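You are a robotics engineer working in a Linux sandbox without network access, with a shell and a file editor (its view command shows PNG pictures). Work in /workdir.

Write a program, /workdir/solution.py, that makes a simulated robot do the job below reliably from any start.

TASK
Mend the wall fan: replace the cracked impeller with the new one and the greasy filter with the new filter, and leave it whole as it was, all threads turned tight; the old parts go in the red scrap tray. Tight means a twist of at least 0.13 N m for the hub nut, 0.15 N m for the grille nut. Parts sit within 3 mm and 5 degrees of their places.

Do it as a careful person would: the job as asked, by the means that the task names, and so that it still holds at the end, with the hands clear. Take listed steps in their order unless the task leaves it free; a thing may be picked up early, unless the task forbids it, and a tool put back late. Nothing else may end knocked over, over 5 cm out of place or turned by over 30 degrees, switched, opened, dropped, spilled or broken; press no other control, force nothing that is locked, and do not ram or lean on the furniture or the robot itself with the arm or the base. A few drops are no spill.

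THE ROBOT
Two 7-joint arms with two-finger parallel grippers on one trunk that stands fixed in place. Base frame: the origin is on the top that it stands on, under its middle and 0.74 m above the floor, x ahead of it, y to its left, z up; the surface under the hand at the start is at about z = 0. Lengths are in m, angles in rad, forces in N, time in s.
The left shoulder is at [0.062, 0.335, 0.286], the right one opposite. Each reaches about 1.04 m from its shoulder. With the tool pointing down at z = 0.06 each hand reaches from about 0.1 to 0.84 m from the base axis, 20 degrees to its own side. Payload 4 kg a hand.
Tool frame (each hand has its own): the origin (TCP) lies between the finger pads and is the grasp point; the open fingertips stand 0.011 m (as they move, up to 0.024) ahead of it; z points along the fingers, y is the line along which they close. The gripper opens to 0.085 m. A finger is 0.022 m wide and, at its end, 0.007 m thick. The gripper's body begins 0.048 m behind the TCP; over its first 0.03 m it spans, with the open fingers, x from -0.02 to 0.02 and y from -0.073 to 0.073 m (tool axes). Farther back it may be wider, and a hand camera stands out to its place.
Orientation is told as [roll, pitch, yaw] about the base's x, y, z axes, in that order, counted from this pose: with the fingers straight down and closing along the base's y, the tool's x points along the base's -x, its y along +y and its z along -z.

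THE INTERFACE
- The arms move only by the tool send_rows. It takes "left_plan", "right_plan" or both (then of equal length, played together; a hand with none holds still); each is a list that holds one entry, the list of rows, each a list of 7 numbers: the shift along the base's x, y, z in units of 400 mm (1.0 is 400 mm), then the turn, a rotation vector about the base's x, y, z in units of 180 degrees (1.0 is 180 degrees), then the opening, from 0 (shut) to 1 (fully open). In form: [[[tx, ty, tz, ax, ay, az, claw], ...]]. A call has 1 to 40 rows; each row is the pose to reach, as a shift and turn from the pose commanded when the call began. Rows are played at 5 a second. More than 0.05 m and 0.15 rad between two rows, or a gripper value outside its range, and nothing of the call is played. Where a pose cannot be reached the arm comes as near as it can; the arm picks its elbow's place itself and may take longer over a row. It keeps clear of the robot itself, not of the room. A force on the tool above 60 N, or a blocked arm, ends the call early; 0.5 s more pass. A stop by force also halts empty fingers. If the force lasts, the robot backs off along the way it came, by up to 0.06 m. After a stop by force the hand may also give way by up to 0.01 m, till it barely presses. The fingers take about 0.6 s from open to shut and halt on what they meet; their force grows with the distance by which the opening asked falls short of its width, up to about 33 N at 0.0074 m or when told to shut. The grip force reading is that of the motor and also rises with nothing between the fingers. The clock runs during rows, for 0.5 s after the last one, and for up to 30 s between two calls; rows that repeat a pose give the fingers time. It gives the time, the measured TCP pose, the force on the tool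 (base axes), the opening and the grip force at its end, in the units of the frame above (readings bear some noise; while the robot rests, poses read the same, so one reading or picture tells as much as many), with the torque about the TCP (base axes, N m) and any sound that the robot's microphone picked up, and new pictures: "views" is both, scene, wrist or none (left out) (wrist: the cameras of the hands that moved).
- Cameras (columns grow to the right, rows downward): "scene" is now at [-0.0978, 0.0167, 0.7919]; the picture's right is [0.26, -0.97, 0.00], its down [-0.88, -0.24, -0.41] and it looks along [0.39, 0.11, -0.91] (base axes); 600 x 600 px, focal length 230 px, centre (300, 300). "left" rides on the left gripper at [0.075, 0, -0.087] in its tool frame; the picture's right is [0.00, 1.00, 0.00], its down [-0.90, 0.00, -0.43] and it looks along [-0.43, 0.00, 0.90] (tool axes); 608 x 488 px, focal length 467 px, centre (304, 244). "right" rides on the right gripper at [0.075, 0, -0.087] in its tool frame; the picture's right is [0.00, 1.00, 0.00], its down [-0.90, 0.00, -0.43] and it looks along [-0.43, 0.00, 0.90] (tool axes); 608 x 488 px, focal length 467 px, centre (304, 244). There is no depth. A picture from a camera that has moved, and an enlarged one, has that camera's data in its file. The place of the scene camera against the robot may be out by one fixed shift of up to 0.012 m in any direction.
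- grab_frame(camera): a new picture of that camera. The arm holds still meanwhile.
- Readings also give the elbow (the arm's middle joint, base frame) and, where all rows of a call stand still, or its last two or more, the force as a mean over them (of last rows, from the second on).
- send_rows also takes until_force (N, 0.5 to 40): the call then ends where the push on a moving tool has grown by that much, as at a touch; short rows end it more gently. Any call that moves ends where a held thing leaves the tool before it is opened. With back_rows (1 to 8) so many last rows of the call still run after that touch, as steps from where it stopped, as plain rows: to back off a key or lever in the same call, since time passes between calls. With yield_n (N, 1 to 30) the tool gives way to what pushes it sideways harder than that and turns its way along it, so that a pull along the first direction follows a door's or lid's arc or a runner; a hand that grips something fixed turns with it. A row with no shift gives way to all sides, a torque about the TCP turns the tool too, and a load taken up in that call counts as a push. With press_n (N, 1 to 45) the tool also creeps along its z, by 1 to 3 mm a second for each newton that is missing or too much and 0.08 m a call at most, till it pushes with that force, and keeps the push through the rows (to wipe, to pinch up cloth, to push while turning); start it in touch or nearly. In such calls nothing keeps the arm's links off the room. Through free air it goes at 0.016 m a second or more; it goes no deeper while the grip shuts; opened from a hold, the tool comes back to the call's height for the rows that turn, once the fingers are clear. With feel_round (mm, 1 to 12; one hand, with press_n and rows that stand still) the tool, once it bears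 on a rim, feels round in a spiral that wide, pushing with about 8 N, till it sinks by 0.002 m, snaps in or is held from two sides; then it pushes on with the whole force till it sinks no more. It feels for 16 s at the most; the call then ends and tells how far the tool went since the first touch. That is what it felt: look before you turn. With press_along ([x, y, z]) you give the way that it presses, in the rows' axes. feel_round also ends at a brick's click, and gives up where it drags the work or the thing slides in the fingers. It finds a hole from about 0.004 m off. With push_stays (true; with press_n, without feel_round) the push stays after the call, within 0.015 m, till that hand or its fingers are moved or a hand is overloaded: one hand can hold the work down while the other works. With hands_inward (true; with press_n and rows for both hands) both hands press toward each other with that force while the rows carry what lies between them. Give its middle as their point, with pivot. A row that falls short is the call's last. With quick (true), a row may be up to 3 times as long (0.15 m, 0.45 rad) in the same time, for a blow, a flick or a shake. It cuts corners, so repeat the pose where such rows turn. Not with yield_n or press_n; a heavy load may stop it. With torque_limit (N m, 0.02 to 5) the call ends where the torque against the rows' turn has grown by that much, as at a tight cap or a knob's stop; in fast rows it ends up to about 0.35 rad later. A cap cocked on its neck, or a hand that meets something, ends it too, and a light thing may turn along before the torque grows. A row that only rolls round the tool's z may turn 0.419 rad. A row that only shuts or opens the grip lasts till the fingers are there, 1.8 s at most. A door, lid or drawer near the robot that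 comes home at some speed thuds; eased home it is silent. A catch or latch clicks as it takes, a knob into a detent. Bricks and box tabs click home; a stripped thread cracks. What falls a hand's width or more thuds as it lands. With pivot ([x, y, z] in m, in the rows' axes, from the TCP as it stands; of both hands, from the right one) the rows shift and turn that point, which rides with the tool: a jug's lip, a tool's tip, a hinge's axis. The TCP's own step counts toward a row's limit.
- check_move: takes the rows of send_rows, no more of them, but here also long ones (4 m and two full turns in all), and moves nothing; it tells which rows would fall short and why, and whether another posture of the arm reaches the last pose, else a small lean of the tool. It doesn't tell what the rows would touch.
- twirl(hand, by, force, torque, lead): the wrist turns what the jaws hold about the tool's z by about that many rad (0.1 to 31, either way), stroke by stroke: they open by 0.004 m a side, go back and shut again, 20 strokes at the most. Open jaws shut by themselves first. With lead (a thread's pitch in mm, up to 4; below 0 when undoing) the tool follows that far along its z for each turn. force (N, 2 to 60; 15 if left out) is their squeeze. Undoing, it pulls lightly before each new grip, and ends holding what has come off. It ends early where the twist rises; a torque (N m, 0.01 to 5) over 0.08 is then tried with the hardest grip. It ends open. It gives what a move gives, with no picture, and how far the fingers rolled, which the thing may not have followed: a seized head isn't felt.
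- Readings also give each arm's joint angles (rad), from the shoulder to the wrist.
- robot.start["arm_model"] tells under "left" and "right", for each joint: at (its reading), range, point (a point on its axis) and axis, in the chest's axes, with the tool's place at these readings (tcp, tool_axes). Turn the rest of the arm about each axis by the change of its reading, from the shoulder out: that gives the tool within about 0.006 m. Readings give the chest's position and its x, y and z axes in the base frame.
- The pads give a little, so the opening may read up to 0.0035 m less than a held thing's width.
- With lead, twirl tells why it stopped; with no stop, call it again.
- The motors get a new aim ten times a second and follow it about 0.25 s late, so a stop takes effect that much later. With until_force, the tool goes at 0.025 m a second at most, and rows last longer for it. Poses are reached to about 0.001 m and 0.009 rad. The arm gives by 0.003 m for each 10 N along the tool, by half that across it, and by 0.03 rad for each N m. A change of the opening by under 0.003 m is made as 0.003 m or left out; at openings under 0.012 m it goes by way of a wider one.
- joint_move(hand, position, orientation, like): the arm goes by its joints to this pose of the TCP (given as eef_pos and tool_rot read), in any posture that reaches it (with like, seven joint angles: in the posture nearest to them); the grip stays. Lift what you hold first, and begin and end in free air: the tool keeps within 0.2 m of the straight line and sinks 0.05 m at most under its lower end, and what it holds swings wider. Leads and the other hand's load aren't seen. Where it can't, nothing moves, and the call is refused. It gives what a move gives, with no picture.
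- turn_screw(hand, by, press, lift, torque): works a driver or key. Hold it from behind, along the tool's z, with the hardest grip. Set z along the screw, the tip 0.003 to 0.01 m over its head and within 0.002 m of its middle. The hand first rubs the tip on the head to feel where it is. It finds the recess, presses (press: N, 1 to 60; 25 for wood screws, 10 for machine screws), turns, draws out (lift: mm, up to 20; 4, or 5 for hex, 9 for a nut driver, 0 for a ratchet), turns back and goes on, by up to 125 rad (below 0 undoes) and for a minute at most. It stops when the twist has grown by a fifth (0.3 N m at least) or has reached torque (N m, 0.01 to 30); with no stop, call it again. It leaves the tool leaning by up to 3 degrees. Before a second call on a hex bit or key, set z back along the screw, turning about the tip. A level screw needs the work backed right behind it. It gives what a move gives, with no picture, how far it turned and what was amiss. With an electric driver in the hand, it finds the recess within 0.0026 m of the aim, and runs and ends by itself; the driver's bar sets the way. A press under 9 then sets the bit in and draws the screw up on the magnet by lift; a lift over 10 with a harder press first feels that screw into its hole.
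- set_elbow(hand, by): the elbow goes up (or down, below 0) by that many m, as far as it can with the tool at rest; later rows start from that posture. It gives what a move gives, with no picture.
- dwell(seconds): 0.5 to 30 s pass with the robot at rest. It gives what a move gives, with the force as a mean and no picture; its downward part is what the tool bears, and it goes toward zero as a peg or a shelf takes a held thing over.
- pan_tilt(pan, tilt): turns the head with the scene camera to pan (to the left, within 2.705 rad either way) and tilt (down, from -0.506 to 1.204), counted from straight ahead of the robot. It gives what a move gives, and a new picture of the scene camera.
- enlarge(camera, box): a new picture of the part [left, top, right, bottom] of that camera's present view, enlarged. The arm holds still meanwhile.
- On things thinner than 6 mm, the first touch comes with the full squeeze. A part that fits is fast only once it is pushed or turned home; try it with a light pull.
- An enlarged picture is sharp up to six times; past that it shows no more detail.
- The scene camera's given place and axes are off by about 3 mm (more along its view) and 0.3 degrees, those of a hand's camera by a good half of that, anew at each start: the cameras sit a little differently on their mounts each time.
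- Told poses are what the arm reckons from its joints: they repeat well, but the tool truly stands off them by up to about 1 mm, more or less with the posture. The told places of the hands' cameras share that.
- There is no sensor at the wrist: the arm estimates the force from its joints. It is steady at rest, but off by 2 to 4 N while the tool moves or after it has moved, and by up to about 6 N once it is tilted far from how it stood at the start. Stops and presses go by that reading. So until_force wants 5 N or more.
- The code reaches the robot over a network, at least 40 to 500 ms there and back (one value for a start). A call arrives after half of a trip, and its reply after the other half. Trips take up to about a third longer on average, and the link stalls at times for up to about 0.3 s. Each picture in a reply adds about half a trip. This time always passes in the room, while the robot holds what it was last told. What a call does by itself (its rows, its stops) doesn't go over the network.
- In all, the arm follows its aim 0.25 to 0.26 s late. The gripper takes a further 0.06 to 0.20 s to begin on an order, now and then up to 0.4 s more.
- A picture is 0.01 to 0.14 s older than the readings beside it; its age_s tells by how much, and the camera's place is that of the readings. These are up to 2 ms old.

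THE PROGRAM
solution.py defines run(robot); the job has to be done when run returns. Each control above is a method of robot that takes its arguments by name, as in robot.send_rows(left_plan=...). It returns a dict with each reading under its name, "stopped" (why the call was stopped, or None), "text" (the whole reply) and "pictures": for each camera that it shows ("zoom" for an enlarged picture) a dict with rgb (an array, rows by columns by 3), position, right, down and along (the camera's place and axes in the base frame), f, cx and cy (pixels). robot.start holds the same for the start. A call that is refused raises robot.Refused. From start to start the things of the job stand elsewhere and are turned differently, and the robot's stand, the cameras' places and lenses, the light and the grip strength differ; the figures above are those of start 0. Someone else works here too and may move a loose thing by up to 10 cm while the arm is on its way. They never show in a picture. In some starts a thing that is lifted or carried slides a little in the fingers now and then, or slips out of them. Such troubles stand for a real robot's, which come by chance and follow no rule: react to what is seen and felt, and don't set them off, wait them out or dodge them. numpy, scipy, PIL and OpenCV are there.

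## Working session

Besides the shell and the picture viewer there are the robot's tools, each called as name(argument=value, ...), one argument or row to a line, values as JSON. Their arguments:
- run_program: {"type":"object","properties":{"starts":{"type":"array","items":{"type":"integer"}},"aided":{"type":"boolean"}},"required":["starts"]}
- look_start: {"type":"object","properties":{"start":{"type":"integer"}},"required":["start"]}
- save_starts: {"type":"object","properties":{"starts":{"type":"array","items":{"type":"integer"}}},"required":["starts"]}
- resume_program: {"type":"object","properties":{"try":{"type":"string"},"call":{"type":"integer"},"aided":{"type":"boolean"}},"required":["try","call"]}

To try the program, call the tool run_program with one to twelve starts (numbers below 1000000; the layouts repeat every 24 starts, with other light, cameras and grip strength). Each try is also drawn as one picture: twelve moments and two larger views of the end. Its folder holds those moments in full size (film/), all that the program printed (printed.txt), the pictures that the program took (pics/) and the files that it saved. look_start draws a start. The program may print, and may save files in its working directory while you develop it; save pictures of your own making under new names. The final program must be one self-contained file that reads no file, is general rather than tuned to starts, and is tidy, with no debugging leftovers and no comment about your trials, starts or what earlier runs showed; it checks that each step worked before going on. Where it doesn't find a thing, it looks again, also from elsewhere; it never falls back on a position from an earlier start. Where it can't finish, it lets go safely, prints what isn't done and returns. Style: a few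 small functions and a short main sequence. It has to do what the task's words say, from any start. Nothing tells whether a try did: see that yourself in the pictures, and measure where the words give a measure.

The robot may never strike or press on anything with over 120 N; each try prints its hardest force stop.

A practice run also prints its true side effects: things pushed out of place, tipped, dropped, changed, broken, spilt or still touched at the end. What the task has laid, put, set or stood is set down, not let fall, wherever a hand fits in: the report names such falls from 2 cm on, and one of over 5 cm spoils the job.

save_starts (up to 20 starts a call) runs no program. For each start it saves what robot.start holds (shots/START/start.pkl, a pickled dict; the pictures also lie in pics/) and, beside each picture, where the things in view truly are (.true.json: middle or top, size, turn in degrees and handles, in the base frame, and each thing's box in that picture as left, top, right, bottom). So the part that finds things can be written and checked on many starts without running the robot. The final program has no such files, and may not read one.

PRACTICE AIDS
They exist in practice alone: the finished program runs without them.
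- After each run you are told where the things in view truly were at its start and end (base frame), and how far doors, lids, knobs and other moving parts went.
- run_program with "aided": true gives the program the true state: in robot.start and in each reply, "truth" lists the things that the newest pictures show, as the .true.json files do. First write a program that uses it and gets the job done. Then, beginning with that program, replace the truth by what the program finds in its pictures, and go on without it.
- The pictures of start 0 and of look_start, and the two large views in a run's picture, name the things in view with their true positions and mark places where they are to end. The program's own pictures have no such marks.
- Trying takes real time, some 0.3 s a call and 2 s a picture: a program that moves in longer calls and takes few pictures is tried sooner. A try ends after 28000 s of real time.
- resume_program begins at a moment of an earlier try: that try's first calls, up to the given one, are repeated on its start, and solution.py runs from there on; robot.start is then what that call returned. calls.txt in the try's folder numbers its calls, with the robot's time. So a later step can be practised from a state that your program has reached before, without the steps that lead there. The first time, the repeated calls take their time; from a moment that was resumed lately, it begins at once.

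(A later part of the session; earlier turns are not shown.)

```bash
cd /workdir; cat src/c_see.py src/d_arm.py src/e_bench.py
```

```text
# ---------------------------------------------------------------- seeing

class View:
    """A picture and its camera; `mount` corrects the camera's told place and axes, in the camera's own axes."""

    def __init__(self, picture, mount=np.zeros(6)):
        image = cv2.GaussianBlur(picture['rgb'].astype(np.float32), (0, 0), 0.7)
        self.image = image / np.percentile(image.mean(2), 75)
        self.clear = np.pad(np.ones(np.array(image.shape[:2]) - 4, np.uint8), 2)
        self.told = np.array(picture['position']), np.array([picture[k] for k in ('right', 'down', 'along')]).T
        self.focal, self.centre = picture['f'], np.array([picture['cx'], picture['cy']]) - 0.5
        self.remount(mount)

    def remount(self, mount):
        self.eye = self.told[0] + self.told[1] @ mount[:3]
        self.axes = self.told[1] @ Rotation.from_rotvec(mount[3:]).as_matrix()

    def project(self, points):
        seen = (points - self.eye) @ self.axes
        return self.centre + self.focal * seen[..., :2] / np.maximum(seen[..., 2:], 1e-3)

    def sample(self, pixels):
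        """The colours at these pixels, and whether each shows the scene."""
        pixels = np.clip(pixels, -9, 9999).astype(np.float32)
        return cv2.remap(self.image, pixels, None, cv2.INTER_LINEAR), cv2.remap(self.clear, pixels, None, cv2.INTER_NEAREST) > 0

    def hide(self, points, hidden=True):
        cv2.fillConvexPoly(self.clear, cv2.convexHull(self.project(points).round().astype(np.int32)), int(not hidden))

    def pixel_size(self, point):
        return np.linalg.norm(point - self.eye) / self.focal

    def slopes(self, corner, count, cell, z, colour):
        """A map of the level z, seen from above, of how this colour falls along x and y; long vectors are sharp edges."""
        grid = np.stack(np.meshgrid(*[c + cell * np.arange(count) for c in corner], [z], indexing='ij'), -1)[:, :, 0]
        image, clear = self.sample(self.project(grid))
        fall = -np.dstack(np.gradient(cv2.GaussianBlur(image @ np.float32(colour), (0, 0), 1.0)))
        return fall / (np.linalg.norm(fall, axis=2, keepdims=True) + 0.025) * cv2.erode(np.uint8(clear), np.ones((7, 7)))[..., None]


def seen_points(outline, pose, view):
    """The outline's own points, each at the height at which this view shows it."""
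    eye = turned(view.eye[:2] - pose[:2], -pose[3])
    facing = ((eye - outline[:, :2]) * outline[:, 4:6]).sum(1) > 0
    return np.c_[outline[:, :2], np.where(facing, outline[:, 3], outline[:, 2])]


def sharpened(weights, steps):
    """Large weights bring out the grain; where a step in colour is of the right kind, lean them toward that step."""
    lean = 0.13 * (weights ** 2).sum(1) * np.clip((steps * weights).sum(1) / 0.03, 0, 1)
    return weights + steps * (lean / (np.linalg.norm(steps, axis=1) + 0.1))[:, None]


def match(view, outline, pose, span):
    """Look across each edge sample for the picture's edge: own points, pixels found, normals, strength, in view."""
    own = seen_points(outline, pose, view)
    pixels = view.project(placed(own, pose))
    along = view.project(placed(own + 0.001 * np.c_[turned(outline[:, 4:6], PI / 2), np.zeros(len(own))], pose)) - pixels
    normals = turned(along, PI / 2) / np.maximum(np.linalg.norm(along, axis=1, keepdims=True), 1e-9)
    offsets = np.arange(-np.ceil(span) - 1.5, np.ceil(span) + 1.6, 0.5)
    lines = [view.sample((pixels + side * turned(normals, PI / 2))[:, None] + offsets[:, None] * normals[:, None]) for side in (-1, 0, 1)]
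    colours, clear = np.mean([colours for colours, _ in lines], axis=0), lines[1][1]
    colours /= 0.15 + 0.85 * colours.mean(2).max(1)[:, None, None]
    profile = np.einsum('nkc,nc->nk', colours, sharpened(outline[:, 6:9], colours[:, offsets < 0].mean(1) - colours[:, offsets > 0].mean(1)))
    fall, rows = profile[:, :-4] - profile[:, 4:], np.arange(len(own))
    best = fall[:, 1:-1].argmax(1) + 1
    before, peak, after = fall[rows, best - 1], fall[rows, best], fall[rows, best + 1]
    shift = offsets[best + 2] + 0.25 * (before - after) / np.minimum(before - 2 * peak + after, -1e-9)
    found = clear.all(1) & (peak > 0.035) & (peak >= before) & (peak >= after)
    return own, pixels + shift[:, None] * normals, normals, found * np.minimum(peak / 0.09, 1), clear.all(1)


def misses(view, matched, pose):
    """By how many pixels the outline at this pose misses each edge that was found."""
    own, pixels, normals, strength, _ = matched
    return ((view.project(placed(own, pose)) - pixels) * normals).sum(1)[strength > 0]


def fit(view, outline, pose, play, slack=0.003):
    """Refine a pose, each number within about its play; give it with the share of the outline that agrees."""
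    start, pose, play = np.array(pose, float), np.array(pose, float), np.array(play)
    for span in np.maximum(slack / view.pixel_size(pose[:3]) * np.array([1, 0.5, 0.25]), 2):
        matched = match(view, outline, pose, span)
        if matched[3].sum() < 10:
            return pose, 0.0

        def errors(x):
            miss = misses(view, matched, start + x * play)
            return np.r_[np.sign(miss) * np.sqrt(np.log1p((3 * miss / span) ** 2)) * span / 3, x]
        pose = start + play * optimize.least_squares(errors, (pose - start) / np.maximum(play, 1e-9), max_nfev=15).x
    matched = match(view, outline, pose, 3)
    close = abs(misses(view, matched, pose)) < max(1.2, 0.0006 / view.pixel_size(pose[:3]))
    return pose, matched[3][matched[3] > 0][close].sum() / max(matched[4].sum(), 0.35 * len(outline))


def search(view, outline, near, radius, period):
    """The poses within the radius of `near` at which the outline covers the picture's edges, the best first."""
    extent = np.linalg.norm(outline[:, :2], axis=1).max()
    cell = max(view.pixel_size(near[:3]), 0.001, extent / 45, radius / 300)
    yaws = near[3] + wrap(np.arange(0, period, 2.2 * cell / extent), period) if period else near[3:4]
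    pad = int(1.3 * extent / cell) + 2
    size = 2 * (int(radius / cell) + pad) + 1
    corner = near[:2] - cell * (size // 2)
    kinds, layers = np.c_[outline[:, 6:9], np.round(outline[:, 2] / 0.06)], []
    for kind in np.unique(kinds, axis=0):
        layer = outline[(kinds == kind).all(1)]
        height = near[2] + np.median(layer[:, 2])
        layers.append((layer, height, view.slopes(corner, size, cell, height, kind[:3]).astype(np.float32)))
    best = np.full((size - 2 * pad,) * 2, -np.inf)
    best_yaw = np.zeros_like(best)
    for yaw in yaws:
        pose, score = level(near, near[2], yaw), 0
        for layer, height, slopes in layers:
            rays = placed(seen_points(layer, pose, view), pose) - view.eye
            cells = np.round(((view.eye + rays * (height - view.eye[2]) / rays[:, 2:])[:, :2] - near[:2]) / cell).astype(int) + pad
            use = ((cells >= 0) & (cells <= 2 * pad)).all(1)
            stencil = np.zeros((2 * pad + 1, 2 * pad + 1, 2), np.float32)
            np.add.at(stencil, tuple(cells[use].T), turned(layer[use, 4:6], yaw))
            score = score + cv2.matchTemplate(slopes, stencil, cv2.TM_CCORR)
        best_yaw[score > best] = yaw
        best = np.maximum(best, score)
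    peaks = np.argwhere((best == ndimage.maximum_filter(best, int(0.03 / cell) | 1)) & (best > 0.05 * len(outline)))
    peaks = peaks[np.argsort(-best[tuple(peaks.T)])]
    return [level(corner + cell * (peak + pad), near[2], best_yaw[tuple(peak)]) for peak in peaks]


def find_mount(views, outline, poses):
    """The correction of a hand camera under which all its views put one thing at one place; also that place."""
    matches = [match(view, outline, pose, 3) for view, pose in zip(views, poses)]
    start, play = level(poses[0], 0, poses[0][3]), np.array([.01, .01, 0, .05, 0, 0, .0025, .0025, .004, .004, .004, .004])

    def errors(x):
        for view in views:
            view.remount((x * play)[6:])
        return np.concatenate([x] + [3 * misses(view, matched, start + (x * play)[:6]) / np.sqrt(matched[3].sum())
                                     for view, matched in zip(views, matches)])
    best = optimize.least_squares(errors, np.zeros(12), loss='soft_l1', f_scale=0.5).x * play
    return best[6:], start + best[:6]


def find_table(view, inside):
    """The table top: the rectangle round these points along whose sides the wood ends most clearly."""
    cell, count = 0.005, 440
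    corner = inside.mean(0) - cell * count / 2
    slopes = view.slopes(corner, count, cell, 0.0, WOOD).reshape(-1, 2)
    cells = (cell * (np.indices((count, count)).reshape(2, -1).T - count / 2))[np.linalg.norm(slopes, axis=1) > 0.3]
    slopes = slopes[np.linalg.norm(slopes, axis=1) > 0.3]
    found = []
    for yaw in np.arange(0, PI / 2, 0.01):
        sides = []
        for normal in turned([1, 0], yaw + np.arange(4) * PI / 2):
            line = np.bincount(np.clip(cells @ normal / cell, 0, count).astype(int), slopes @ normal, count + 1)
            line[:int(((inside - inside.mean(0)) @ normal).max() / cell)] = 0
            sides.append((line.max(), line.argmax() * cell))
        found.append((sum(score for score, _ in sides), yaw, np.array([reach for _, reach in sides])))
    _, yaw, reach = max(found, key=lambda one: one[0])
    middle = inside.mean(0) + turned((reach[:2] - reach[2:]) / 2, yaw)
    return Thing('table', tuple((reach[:2] + reach[2:]) / 2), 0, 0, pose=level(middle, 0, yaw))


# ---------------------------------------------------------------- the arms

TCP, WRIST = [(0, 0, 0.02)], [(0, 0, 0.3295)]   # over the pinch
UPPER_ARM = 1.34                                # in lengths of the forearm
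FOLDED, STRETCHED = 0.253, 0.725                # limits for the distance from shoulder to wrist
TURN_LOW, TURN_HIGH = -5.4, -0.9                # how far the hand's yaw, counted from the arm's heading, goes with ease


def mirrored(rows):
    return np.array([(sx * x, sy * y, z) for x, y, z in rows for sx in (-1, 1) for sy in (-1, 1)])


def hand_shape(opening):
    """Own points on the outside of a hand: fingers, body and camera."""
    y = opening / 2
    gripper = [(.011, y + .008, -.0045), (.015, y + .02, .03), (.02, .073, .068), (.02, .035, .068), (.04, .04, .11), (.05, .05, .2)]
    return np.vstack([mirrored(gripper), mirrored([(.022, .025, .085)]) - (0.08, 0, 0)])


def finger_shapes(opening):
    """Sets of own points whose hulls cover the fingers as the hand's camera sees them."""
    y = opening / 2
    pad = [(x, y + dy, z) for x in (-.013, .013) for dy in (-.002, .010) for z in (-.006, .045)]
    link = [(x, dy, z) for x in (-.017, .017) for dy, z in ((y + .004, .018), (y + .02, .022), (y - .002, .06), (.075, .055), (.075, .07))]
    return [np.array(shape) * (1, side, 1) for shape in (pad, link) for side in (-1, 1)]


class Arm:
    def __init__(self, robot, side):
        self.robot, self.side = robot, side
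        self.shoulder = np.array(robot.start['arm_model'][side]['point'][1]) + robot.start['chest position']
        self.read(robot.start)
        self.opening = self.width

    def read(self, reply):
        roll, pitch, yaw = reply[self.side + '_tool_rot']
        pose = np.r_[reply[self.side + '_eef_pos'], yaw, pitch, roll]
        pose[:3] = placed(np.negative(TCP), pose)[0]
        self.joints = reply[self.side + '_joint angles']
        about = self.heading(pose) - PI + self.joints[6] * (1 if self.side == 'right' else -1)
        pose[3] = about + wrap(yaw - about)
        self.pose, self.width, self.elbow = pose, reply[self.side + '_width'], np.array(reply[self.side + '_elbow'])
        return reply['stopped']

    def heading(self, pose):
        return np.arctan2(pose[..., 1] - self.shoulder[1], pose[..., 0] - self.shoulder[0])

    def polar(self, pose):
        """A hand's pose as [radius, heading, z, yaw from the heading, pitch, roll] about the shoulder."""
        return np.r_[apart(pose, self.shoulder), self.heading(pose), pose[2], pose[3] - self.heading(pose), pose[4:]]

    def cartesian(self, polar):
        pose = np.array(polar, float)
        pose[..., 3] += pose[..., 1]
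        pose[..., :2] = self.shoulder[:2] + turned(pose[..., :2] * (1, 0), pose[..., 1])
        return pose

    def wrist(self, poses):
        """The wrist's place from the shoulder at each of these poses."""
        return placed(WRIST, poses)[..., 0, :] - self.shoulder

    def reaches(self, poses):
        span = np.linalg.norm(self.wrist(poses), axis=-1)
        off_body = apart(placed([(0, 0, 0.1), (-0.08, 0, 0.085)], poses), self.shoulder) > (0.14, 0.1)
        off_pole = (poses[..., 1] > 0.03) | (self.heading(poses) > -1.8)
        return (span > FOLDED - 1e-6) & (span < STRETCHED) & off_body.all(-1) & off_pole

    def play(self, poses, openings=None, **stops):
        """Go through these poses; tell whether one of the stops asked for ended the move."""
        openings = np.broadcast_to(self.opening if openings is None else openings, len(poses))
        for k in range(0, len(poses), 40):
            rows = [[*(placed(TCP, pose) - placed(TCP, self.pose))[0] / 0.4,
                     *(attitude(pose) * attitude(self.pose).inv()).as_rotvec() / PI, min(opening / 0.085, 1)]
                    for pose, opening in zip(poses[k:k + 40], openings[k:k + 40])]
            stopped = self.read(self.robot.send_rows(**{self.side + '_plan': [np.array(rows).tolist()]}, **stops))
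            self.opening, last = openings[k:k + 40][-1], poses[k:k + 40][-1]
            if stopped and (not stops or 'left the tool' in stopped):
                raise Trouble(stopped)
            if stopped:
                return True
            if np.linalg.norm(self.pose[:3] - last[:3]) > 0.012 or abs(wrap(self.pose[3:] - last[3:])).max() > 0.1:
                raise Trouble('the arm fell short of a pose')
        return False

    def follow(self, corners, step=0.04, opening=None, **stops):
        """Go along straight lines through these poses, by no more than `step` a row."""
        corners = np.vstack([self.pose, corners])
        moves = np.diff(corners, axis=0)
        rows = np.maximum(np.linalg.norm(moves[:, :3], axis=1) / step, np.linalg.norm(moves[:, 3:], axis=1) / 0.13)
        rows = np.r_[0, np.cumsum(rows + 1e-6)]
        at = np.linspace(0, rows[-1], int(np.ceil(rows[-1])) + 1)[1:]
        return self.play(np.array([np.interp(at, rows, column) for column in corners.T]).T, opening, **stops)

    def straighten(self):
        """Bring the elbow back into the arm's upright plane, from which it strays as the hand turns or swings.

        The steps are so small that the hand hardly leaves its place.
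        """
        pose, joints = self.pose, np.array(self.joints)
        if abs(joints[2]) < 0.35:
            return
        (x, y, z), bend = self.wrist(pose), joints[3]
        heading, tilt = np.arctan2(y, x), np.arctan2(np.hypot(x, y), z) - np.arctan2(np.sin(bend), UPPER_ARM + np.cos(bend))
        upright = np.array([-heading, tilt, 0, bend, 0, PI - tilt - bend, heading - PI - pose[3]])
        with suppress(self.robot.Refused):
            for like in np.linspace(joints, upright, int(abs(joints[2]) * np.sqrt(2 + 14 * abs(joints[1]))) + 2)[1:]:
                self.read(self.robot.joint_move(hand=self.side, position=placed(TCP, pose)[0].tolist(),
                                                orientation=wrap(pose[:2:-1]).tolist(), like=like.tolist()))

    def grip(self, opening):
        self.play([self.pose], opening)

    def lower(self, goal, beyond=0.0):
        """Go straight down to the goal and so far beyond it, until something is met; give the height over the goal."""
        self.follow([goal + UP * (self.pose[2] - goal[2])])
        heights = np.arange(self.pose[2] - goal[2], 0.008 if beyond else 0, -0.005)[1:]
        heights = np.r_[heights, np.arange(min(0.008, self.pose[2] - goal[2]), -beyond, -0.002) if beyond else [], -beyond]
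        self.play([goal + UP * height for height in heights], until_force=7)
        return self.pose[2] - goal[2]

    def twirl(self, **how):
        """Turn what is between the fingers; give why it ended, and how far the fingers rolled."""
        reply = self.robot.twirl(hand=self.side, **how)
        stopped = self.read(reply) or ''
        self.opening = 0.0 if 'still held' in stopped else self.width
        return stopped, abs(reply['fingers rolled'])

    def raise_high(self):
        """Lift the hand over everything, keeping the arm in the upright plane in which it stands."""
        heading, start = self.heading(self.pose), self.pose
        corners = []
        for radius, z, tip in ((apart(start, self.shoulder), 0.42, 0), (0.46, 0.6, 0.5), (0.5, 0.78, 1.15)):
            angles = (Rotation.from_rotvec([*turned([0, -tip], heading), 0]) * attitude(start)).as_euler('ZYX')
            corners.append(np.r_[self.cartesian([radius, heading, z, 0, 0, 0])[:3], start[3] + wrap(angles[0] - start[3]), angles[1:]])
        self.follow(corners)


# ---------------------------------------------------------------- what is where

FLAT = np.array([0.01, 0.01, 0.001, 0.1, 0, 0])         # play in the pose of a thing that lies level
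LOOSE = np.array([0.01, 0.01, 0.004, 0.1, 0.05, 0.05])  # and of one that may not
GOOD, FAIR = 0.7, 0.45  # share of an outline that must agree with a picture: to find a thing, and where it is expected


class Bench:
    """The robot, and what it knows of the table and the things on it."""

    def __init__(self, robot):
        self.robot, self.arm, self.other_arm = robot, Arm(robot, 'left'), Arm(robot, 'right')
        self.fan = Thing('fan', (0.085, 0.085), 0, 0.115, CLOSED_FAN, PI, 0.105, 0.018)
        self.grille = Thing('grille', (0.085, 0.085), 0, 0.036, grille_outline(0.02), PI, 0.026, 0.018, (0, 0.079), fitted=True)
        self.nuts, self.hub_nut = [make_grille_nut(-STUDS), make_grille_nut(STUDS)], make_hub_nut()
        self.old_filter = make_filter('greasy filter', -BLUE, True)
        self.new_filter = make_filter('new filter', 0.4 * LIGHT, False)
        self.old_impeller = make_impeller('cracked impeller', OLIVE, True)
        self.new_impeller = make_impeller('new impeller', BLUE, False)
        self.tray = Thing('scrap tray', (0.14, 0.08), 0, 0.025, edges(box(0.14, 0.08), 0.5 * RED, 0.025, 0.012))
        self.leaflet = make_leaflet()
        self.things = [self.fan, self.grille, *self.nuts, self.hub_nut, self.old_filter, self.new_filter,
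                       self.old_impeller, self.new_impeller, self.tray, self.leaflet]
        self.fixtures = [Thing('arm', (0, 0), 0.055, 9, pose=level(arm.shoulder)) for arm in (self.arm, self.other_arm)]
        self.fixtures += [Thing('pole', (0.11, 0), 0.036, 9, pose=level((-0.085, 0))),
                          Thing('foot of the pole', (0, 0), 0.053, 0.1, pose=level((0, 0)))]
        self.table = self.bare = self.home = self.held = self.hold = None
        self.mount = np.zeros(6)

    def seat_of(self, part):
        return level(self.fan.pose[:2] + turned([part.seat[0], 0], self.fan.pose[3]), part.seat[1], self.fan.pose[3])

    def set_pose(self, thing, pose):
        thing.pose = pose
        if thing is self.fan:
            for part in self.things:
                if part.fitted:
                    part.pose = self.seat_of(part)

    def set_fitted(self, part, fitted):
        part.fitted = fitted
        self.fan.outline, self.fan.period = (CLOSED_FAN, PI) if self.grille.fitted else (OPEN_FAN, PI / 2)

    def in_hand(self):
        """Where the held part is now."""
        return carried(self.hold[0], self.hold[1], self.arm.pose)

    def obstacles(self, *skip):
        return [thing for thing in self.things + self.fixtures
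                if thing.pose is not None and not thing.fitted and thing is not self.held and thing not in skip]

    def support(self, pose):
        """What lies under a part at this pose, other than the table."""
        return [thing for thing in (self.fan, self.tray) if thing.pose is not None and thing.holds(pose)]

    def rise_needed(self, poses, points, margin, *skip):
        """How far each pose must rise for the points that ride with it to clear all things by the margin."""
        points = placed(points, poses)
        top = np.max([thing.top_at(points, margin) for thing in self.obstacles(*skip)], axis=0)
        return (top + margin - points[..., 2]).max(-1)

    def look(self):
        """A view from the working hand, without its fingers."""
        view = View(self.robot.grab_frame(camera=self.arm.side)['pictures'][self.arm.side], self.mount)
        for shape in finger_shapes(self.arm.width):
            view.hide(placed(shape, self.arm.pose))
        return view

    def overview(self, picture):
        """A view from the head, without the robot itself."""
        view, cube = View(picture), mirrored([(1, 1, -1), (1, 1, 1)])
        for arm in (self.arm, self.other_arm):
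            view.hide(np.vstack([arm.shoulder * (1, 1, 0.15) + 0.042 * cube, arm.shoulder + 0.05 * cube]))
            view.hide(np.vstack([arm.shoulder + 0.045 * cube, arm.elbow + 0.045 * cube]))
        return view

    def could_lie(self, thing, pose):
        """Whether there is something to bear the thing at this pose, and no other thing is there."""
        if pose[2] > 0.02:
            return self.fan.holds(pose) and not any(
                nut is not thing and nut.fitted and apart(nut.pose, pose) < 0.02 for nut in self.nuts)
        core, on_table = placed(0.75 * thing.footprint(), pose), self.table is None or self.table.holds(pose)
        others = [other for other in self.obstacles(thing, self.tray) if not (other.seat and thing is self.tray)]
        return on_table and all(other.distance(core).min() > 0 for other in others)

    def spot(self, view, thing, near, radius, play=FLAT):
        """The thing's pose in this view, if it lies within the radius of that one."""
        guesses = [pose for pose in search(view, thing.outline, near, radius, thing.period) if self.could_lie(thing, pose)]
        fits = [fit(view, thing.outline, pose, play * (1, 1, 1, *[thing.period > 0] * 3), thing.height / 25 + 0.003)
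                for pose in guesses[:12 if radius > 0.3 else 4 if radius > 0.03 else 1]]
        pose, share = max(fits, key=lambda one: one[1], default=(None, 0))
        expected = pose is not None and thing.pose is not None and np.linalg.norm(pose[:3] - thing.pose[:3]) < 0.01
        return pose if share > (FAIR if expected else GOOD) else None

    def see(self, view, thing, near, radius):
        """Note where the thing lies if this view shows it, be it on the table or on the fan."""
        if thing.fitted:
            self.see(view, self.fan, level(near, 0, self.fan.pose[3]), radius + abs(thing.seat[0]))
            tries = [(thing.pose, 0.006)]
        else:
            tries = [(level(near, 0.004 * (self.tray in self.support(near) and thing is not self.tray), near[3]), radius)]
            if thing.seat and self.fan.pose is not None and apart(self.fan.pose, near) < radius + 0.1:
                tops = (0.099,) if self.grille.fitted else (0.079, 0.052, thing.seat[1])
                tries += [(level(self.fan.pose, z, near[3]), 0.085) for z in tops]
        for guess, within in tries:
            pose = self.spot(view, thing, guess, within, FLAT if thing.fitted else FLAT + UP * 0.002)
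            if pose is not None:
                self.set_pose(thing, pose)
                return True
        return False

    def note_table(self, view):
        """Find the table's edges and its bare wood. Beyond the edges ahead of the robot there may be a wall."""
        things = [thing for thing in self.things if thing.pose is not None and not thing.fitted]
        self.table = find_table(view, np.vstack([placed(thing.footprint(margin=-0.015), thing.pose)[:, :2] for thing in things]))
        for k in range(4):
            yaw = self.table.pose[3] + k * PI / 2
            if np.cos(yaw) > 0.3:
                middle = self.table.pose[:2] + turned([self.table.half[k % 2] + 1, 0], yaw)
                self.fixtures.append(Thing('wall', (1, 3), 0, 9, pose=level(middle, 0, yaw)))
        red, green, blue = np.moveaxis(cv2.GaussianBlur(view.image, (0, 0), 1.5), -1, 0)
        tone = np.dstack([(green - blue) / np.maximum(red - blue, 0.01), red - blue]).astype(np.float32)
        pixels = view.project(placed(self.table.footprint(margin=-0.1), self.table.pose)).astype(np.float32)
        hue, depth = np.median(cv2.remap(tone, pixels[None], None, cv2.INTER_NEAREST)[0], axis=0)
        view.clear[:] = (abs(tone[..., 0] - hue) < 0.13) & (tone[..., 1] > 0.35 * depth)
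        for thing in things:
            view.hide(thing.hull(thing.pose, 0.02), False)
        self.bare = view

    def shift_overview(self, shift):
        """Correct what only the head has seen by what its camera's place is out."""
        walls = [fixture for fixture in self.fixtures if fixture.name == 'wall']
        for thing in (self.leaflet, self.tray, self.new_filter, self.new_impeller, self.table, *walls):
            if thing.pose is not None:
                thing.pose = thing.pose + shift
        self.bare.eye = self.bare.eye + shift[:3]

    def room_at(self, part, poses):
        """How far the part would be from other things at each pose; below 0 where the table has no bare place for it."""
        points = placed(part.footprint(), poses)
        room = np.min([thing.distance(points).min(-1) for thing in self.obstacles(part)], axis=0)
        bare = self.bare.sample(self.bare.project(points * (1, 1, 0)))[1] | ~self.table.holds(points, 0.03)
        return np.where(bare.all(-1), room, -1)
```

```bash
cd /workdir; cat src/f_plan.py src/g_handle.py
```

```text
# ---------------------------------------------------------------- planning

LEANS = [0] + [sign * lean for lean in np.arange(0.08, 0.6, 0.08) for sign in (-1, 1)]
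BULGES = [(out, 0) for out in (0, -.05, .05, -.1, .1, -.17, .17, -.25, .25, -.4)] + [(0, .3), (0, -.3), (0, .6), (-.1, .5)]
PACES = [(0, 1), (0, 0.3), (0.35, 0.65), (0.7, 1)]   # the part of a way on which the hand turns
HOVER = 0.09


def table_grid(bench, step, yaws):
    """Level poses all over that part of the table which the arm reaches well."""
    xy = bench.arm.shoulder[:2] + step * (np.indices((int(1.4 / step),) * 2).reshape(2, -1).T - int(0.7 / step))
    xy = xy[bench.table.holds(xy, 0.085) & (abs(apart(xy, bench.arm.shoulder) - 0.465) < 0.205) & (xy[:, 0] > 0.08)]
    return np.vstack([np.c_[xy, np.tile([0, yaw, 0, 0], (len(xy), 1))] for yaw in yaws])


def free_spots(bench, part, near):
    """Places to set a part down, the best first: close to `near`, with room round them, away from the table's edge."""
    poses = table_grid(bench, 0.02, [0] if part.radius else bench.table.pose[3] + np.arange(4) * PI / 2)
    room = bench.room_at(part, poses)
    elbow_room = np.min([thing.distance(poses) for thing in bench.obstacles(part) if thing.height > 0.09], axis=0)
    cost = apart(poses, near) + 3 * np.maximum(0.06 - room, 0) + 3 * np.maximum(0.13 - elbow_room, 0)
    cost += 2 * np.maximum(apart(poses, bench.arm.shoulder) - 0.58, 0) + 0.15 * ~bench.table.holds(poses, 0.12)
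    if part.pitch and bench.grille.fitted:
        cost += sum(apart(poses, spot) < 0.17 for spot in free_spots(bench, bench.grille, near)[:1])
    return list(poses[room > 0.02][np.argsort(cost[room > 0.02])][:200])


def work_places(bench):
    """Poses for the fan at which the hand can turn all the way round on each of its threads, the nearest first."""
    fan, circle = bench.fan, np.vstack([placed(hand_shape(0.04), YAW * yaw) for yaw in np.arange(8) * PI / 4])
    poses = np.vstack([fan.pose * (1, 1, 0, 1, 0, 0), table_grid(bench, 0.015, fan.pose[3] + np.arange(-6, 7) * PI / 12)])
    sites = placed([(0, 0, 0.058), (-STUDS, 0, 0.105), (STUDS, 0, 0.105)], poses)
    fine = (apart(sites, bench.arm.shoulder) > (0.26, 0.245, 0.245)).all(1) & (apart(sites, np.zeros(2)) > 0.19).all(1)
    poses, sites = poses[fine], sites[fine]
    room, shift = bench.room_at(fan, poses), apart(poses, fan.pose) + 0.05 * abs(poses[:, 3] - fan.pose[3])
    for k in np.argsort(shift + 2 * np.maximum(0.035 - room, 0) * (shift > 0)):
        hands = np.c_[sites[k], np.zeros((3, 3))]
        if (room[k] > 0.015 or shift[k] == 0) and (bench.rise_needed(hands, circle, 0.015, fan) < 0).all():
            yield poses[k]


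def hand_for(bench, part, pose, lean, across):
    """The best hand pose that holds the part at this pose, and its cost. `across` is the hand's yaw on a handle."""
    arm, heading = bench.arm, bench.arm.heading(pose)
    turns = np.linspace(TURN_LOW, TURN_HIGH, 15) if part.radius else np.array([(pose[3] + across - heading) % (2 * PI) - 2 * PI])
    hands = np.array([[*pose[:2], pose[2] + part.pinch + 0.01 * abs(lean), heading + turn, lean, 0] for turn in turns])
    shape, skip = hand_shape(part.width + 0.02), (part, *bench.support(pose))
    fine = (turns > TURN_LOW - 0.55) & (turns < TURN_HIGH + 0.55) & arm.reaches(hands) & arm.reaches(hands + UP * HOVER)
    fine &= bench.rise_needed(hands, shape, 0.006, *skip) < 0
    cost = 0.1 * abs(turns + PI) + 0.1 * abs(turns - arm.polar(arm.pose)[3]) + 3 * abs(lean) + np.where(fine, 0, np.inf)
    cost += abs(turns - np.clip(turns, TURN_LOW, TURN_HIGH))
    cost += sum(0.4 * (bench.rise_needed(hands, shape, margin, *skip) > 0) for margin in (0.015, 0.03))
    return hands[cost.argmin()], cost.min()


def best_target(bench, part, targets, lean, across):
    """Of the targets, in their order of merit, the one that suits this grip best: its cost, itself and the hand's pose."""
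    best = np.inf, None, None
    for k, target in enumerate(targets):
        if 0.01 * k < best[0]:
            hand, cost = hand_for(bench, part, target, lean, across)
            best = min(best, (cost + 0.01 * k, target, hand), key=lambda one: one[0])
    return best


def plan_grip(bench, part, targets, leans=LEANS):
    """A hand pose in which to take the part so that it can be set down level at one of the targets, or None.

    A handle may be taken askew if its part lies on the table, where it can turn as the fingers shut.
    """
    skews = [0] if part.radius or bench.support(part.pose) else [0, -0.25, 0.25, -0.5, 0.5]
    grips, plans = [], []
    for lean, across, skew in product(leans, [0] if part.radius else [0, PI], skews):
        hand, cost = hand_for(bench, part, part.pose, lean, across + skew)
        grips.append((cost + 4 * abs(skew), hand, lean, across))
    for cost, hand, lean, across in sorted(grips, key=lambda grip: grip[0]):
        if cost < min([total for total, _ in plans], default=np.inf):
            plans.append((cost + best_target(bench, part, targets, lean, across)[0], hand))
    total, hand = min(plans, key=lambda plan: plan[0], default=(np.inf, None))
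    return hand if total < np.inf else None


def route(bench, goal, points):
    """A way to a hand pose, round the shoulder, as short and as low as the things on the table allow."""
    arm, share = bench.arm, np.linspace(0, 1, 61)
    start, end = arm.polar(arm.pose), arm.polar(goal)
    for margin in (0.025, 0.012, 0.002):
        ways = []
        for bulge, pace in product(BULGES, PACES):
            way = start + (end - start) * share[:, None]
            way[:, :2] += np.outer(np.minimum(1, 4 * np.minimum(share, 1 - share)), bulge)
            way[:, 0] = np.maximum(way[:, 0], min(start[0], end[0], 0.185))
            way[:, 3] = np.interp(share, pace, (start[3], end[3]))
            way = arm.cartesian(way)
            way[:, 2] = np.minimum(start[2], end[2])
            wrist = arm.wrist(way)
            folded = np.sqrt(np.maximum(FOLDED ** 2 - (wrist[:, :2] ** 2).sum(1), 0)) - wrist[:, 2]
            z = way[:, 2] + np.max([bench.rise_needed(way, points, margin), folded, 0 * share], axis=0)
            z = np.where(apart(way[:, None], way[None]) < 0.03, z, 0).max(1)
            way[:, 2] = np.minimum(np.maximum.accumulate(z), np.maximum.accumulate(z[::-1])[::-1])
            way[:, 2] = np.maximum(way[:, 2], np.interp(share, [0, 0.15, 0.85, 1], [start[2], 0, 0, end[2]]))
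            if way[:, 2].max() < max(0.36, start[2] + 0.001) and arm.reaches(way[1:-1]).all():
                ways.append((np.linalg.norm(np.diff(way[:, :3], axis=0), axis=1).sum() + way[:, 2].max() + 0.01 * (pace != (0, 1)) + 0.3 * np.abs(bulge).sum(), way))
        if ways:
            return min(ways, key=lambda one: one[0])[1]
    raise Trouble('there is no clear way for the hand')


# ---------------------------------------------------------------- moving, looking and handling

def travel(bench, goal, opening=None):
    """Take the hand, and what it holds, to the goal or as low over it as is clear."""
    arm = bench.arm
    points = hand_shape(max(arm.width, opening or 0))
    if bench.held:
        load = placed(bench.held.footprint(), bench.in_hand())
        points = np.vstack([points, attitude(arm.pose).inv().apply(load - arm.pose[:3])])
    way = route(bench, goal, points)
    if way[0, 2] > arm.pose[2] + 0.004:
        arm.follow([arm.pose + UP * (way[0, 2] - arm.pose[2])], 0.03)
    swing, turn = np.ptp(arm.heading(way)), np.ptp(way[:, 3] - arm.heading(way))
    for leg in np.array_split(way[1:], 1 + int(max(swing / 1.1, turn / 2.2))):
        arm.follow(leg, 0.03 if bench.held else 0.04, opening)
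        arm.straighten()


def hover(bench, place, z, turn=-PI):
    """Bring the empty hand to where its camera looks down on a place."""
    arm = bench.arm
    polar = np.r_[np.clip(apart(place, arm.shoulder), 0.22, 0.6), arm.heading(place), z, turn, 0, 0]
    for _ in range(8):
        goal = arm.cartesian(polar)
        goal[:2] -= turned([0.02, 0], goal[3])
        if bench.rise_needed(goal, hand_shape(0.07), 0.025) < 0.33 - z:
            break
        polar[0] += 0.04 * np.sign(0.3 - polar[0])
    travel(bench, goal, 0.07)


def stand_aside(bench):
    """Swing the working arm out of the head's view."""
    goal = bench.arm.cartesian([0.33, 2.1, 0.33, -PI, 0, 0])
    if bench.table is None:
        bench.arm.follow([bench.arm.pose + UP * max(0.33 - bench.arm.pose[2], 0)])
    travel(bench, goal)


def lookouts(bench, near):
    """Ever wider views, each with the place and the radius to search: from here, from higher up, then from all over."""
    yield bench.look(), near, 0.12
    ring_round = [bench.arm.cartesian([radius, heading, 0, 0, 0, 0]) for radius in (0.3, 0.55) for heading in np.arange(-2.4, 1.7, 0.5)]
    places = [place for place in sorted(ring_round, key=lambda place: apart(place, near)) if bench.table.holds(place)]
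    for place, turn in [(near, -2.0), (near, -4.6)] + [(place, -PI) for place in places]:
        try:
            hover(bench, place, 0.26, turn)
        except Trouble:
            continue
        yield bench.look(), level(place, 0, near[3]), 0.25


def find(bench, thing):
    for view, near, radius in lookouts(bench, thing.pose):
        if bench.see(view, thing, near, radius):
            return
    raise Trouble(f'the {thing.name} is nowhere to be seen')


def approach(bench, part, plan):
    """Bring the open fingers round a part, following it if it is moved. `plan` gives the hand's pose on it."""
    arm, opening = bench.arm, part.width + (0.013 if part.radius else 0.024)
    for _ in range(6):
        above = plan() + UP * HOVER
        travel(bench, above, opening + 0.02)
        find(bench, part)
        hand = plan()
        if apart(hand, arm.pose) > 0.04 or abs(hand - arm.pose)[3:].max() > 0.35 or arm.pose[2] > above[2] + 0.1:
            continue
        arm.follow([hand + UP * (arm.pose[2] - hand[2])], opening=opening)
        if arm.lower(hand) < 0.003:
            pose = bench.spot(bench.look(), part, part.pose, 0.005)
            if pose is not None and apart(pose, hand) < (0.0035 if bench.mount.any() else 0.006):
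                bench.set_pose(part, pose)
                return
        arm.follow([arm.pose + UP * (above[2] - arm.pose[2])])
    raise Trouble(f'the fingers did not get round the {part.name}')


def take_hold(bench, part):
    """Shut the fingers on the part between them and note how it lies in them."""
    arm = bench.arm
    arm.grip(0)
    if abs(arm.width - part.width + 0.001) > 0.004:
        raise Trouble(f'the fingers did not shut on the {part.name}')
    yaw = part.pose[3] + (0 if part.radius else wrap(arm.pose[3] - part.pose[3], PI))
    pose = level(arm.pose, arm.pose[2] - part.pinch - 0.01 * abs(arm.pose[4]), yaw)
    bench.held, bench.hold = part, (pose, arm.pose)
    if part.seat:
        bench.set_fitted(part, False)
    measure_hold(bench, bench.look())


def measure_hold(bench, view):
    """See how the held part lies in the fingers."""
    part, guess = bench.held, bench.in_hand()
    play = LOOSE if part.period else LOOSE * (1, 1, 0.2, 0, 0, 0)
    starts = [guess] + search(view, part.outline, guess, 0.012, part.period if part.radius else 0)[:1]
    pose, share = max((fit(view, part.outline, start, play) for start in starts), key=lambda one: one[1])
    if share > FAIR:
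        bench.hold = pose, bench.arm.pose


def pick(bench, part, targets, leans=LEANS):
    """Take a part in such a way that it can go to one of the poses that `targets` gives."""
    def plan():
        hand = plan_grip(bench, part, targets(), leans)
        if hand is None:
            raise Trouble(f'there is no way to grip the {part.name}')
        return hand
    if plan_grip(bench, part, targets(), leans) is None:
        find(bench, part)
    approach(bench, part, plan)
    take_hold(bench, part)
    lift(bench)


def lift(bench):
    """Draw the held part straight up, clear of what it stood on or in."""
    foot = bench.in_hand()[2]
    clear = 0.135 if bench.held.seat and bench.fan.holds(bench.arm.pose) else foot + 0.012
    if bench.arm.follow([bench.arm.pose + UP * max(clear - foot, 0.012)], 0.005, until_force=20 if bench.held is bench.fan else 10):
        raise Trouble(f'the {bench.held.name} is stuck')


def hand_at(bench, target, yaw=None):
    """The hand's pose when the held part stands at the target; with a round part the hand takes the yaw given."""
    now = bench.in_hand()
    target = level(target, target[2], target[3] if yaw is None else now[3] + yaw - bench.arm.pose[3])
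    hand = carried(bench.arm.pose, now, target)
    hand[3] = bench.arm.heading(hand) + (hand[3] - bench.arm.heading(hand)) % (2 * PI) - 2 * PI
    return hand


def plan_place(bench, targets):
    """The target to which the held part can go as it is held, and the hand's yaw there if that is free."""
    part, lean = bench.held, hand_at(bench, bench.in_hand())[4]
    _, target, hand = best_target(bench, part, targets, lean, bench.arm.pose[3] - bench.in_hand()[3])
    if target is None:
        raise Trouble(f'there is no place for the {part.name}')
    return target, hand[3] if part.radius else None


def release(bench):
    """Let go of the held part where it stands, and draw the hand up."""
    arm, part = bench.arm, bench.held
    bench.set_pose(part, bench.in_hand() * (1, 1, 1, 1, 0, 0))
    bench.held = None
    arm.grip(part.width + 0.013)
    arm.follow([arm.pose + UP * HOVER], 0.02)


def set_down(bench, targets):
    """Stand the held part at one of these poses, and see where it has come to rest."""
    arm, part = bench.arm, bench.held
    target, yaw = plan_place(bench, targets)
    travel(bench, hand_at(bench, target, yaw) + UP * 0.015)
    measure_hold(bench, bench.look())
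    if arm.lower(hand_at(bench, target, yaw), 0.008) > 0.007:
        arm.follow([arm.pose + UP * 0.015])
        raise Trouble(f'something is in the way of the {part.name}')
    release(bench)
    find(bench, part)


def let_go(bench):
    """After a trouble: set down what the hand still holds, and bring the hand up."""
    arm, part = bench.arm, bench.held
    if part and arm.width > part.width - 0.006:
        try:
            lift(bench)
            return set_down(bench, free_spots(bench, part, arm.pose))
        except Trouble:
            if bench.held and arm.width > part.width - 0.006:
                arm.lower(arm.pose - UP * bench.in_hand()[2], 0.008)
                return release(bench)
    if bench.held:
        bench.set_pose(part, level(bench.in_hand(), 0, bench.in_hand()[3]))
        bench.held = None
    arm.grip(max(arm.opening, arm.width + 0.012))
    arm.follow([arm.pose + UP * max(0.17 - arm.pose[2], 0.02)])
    arm.straighten()
```

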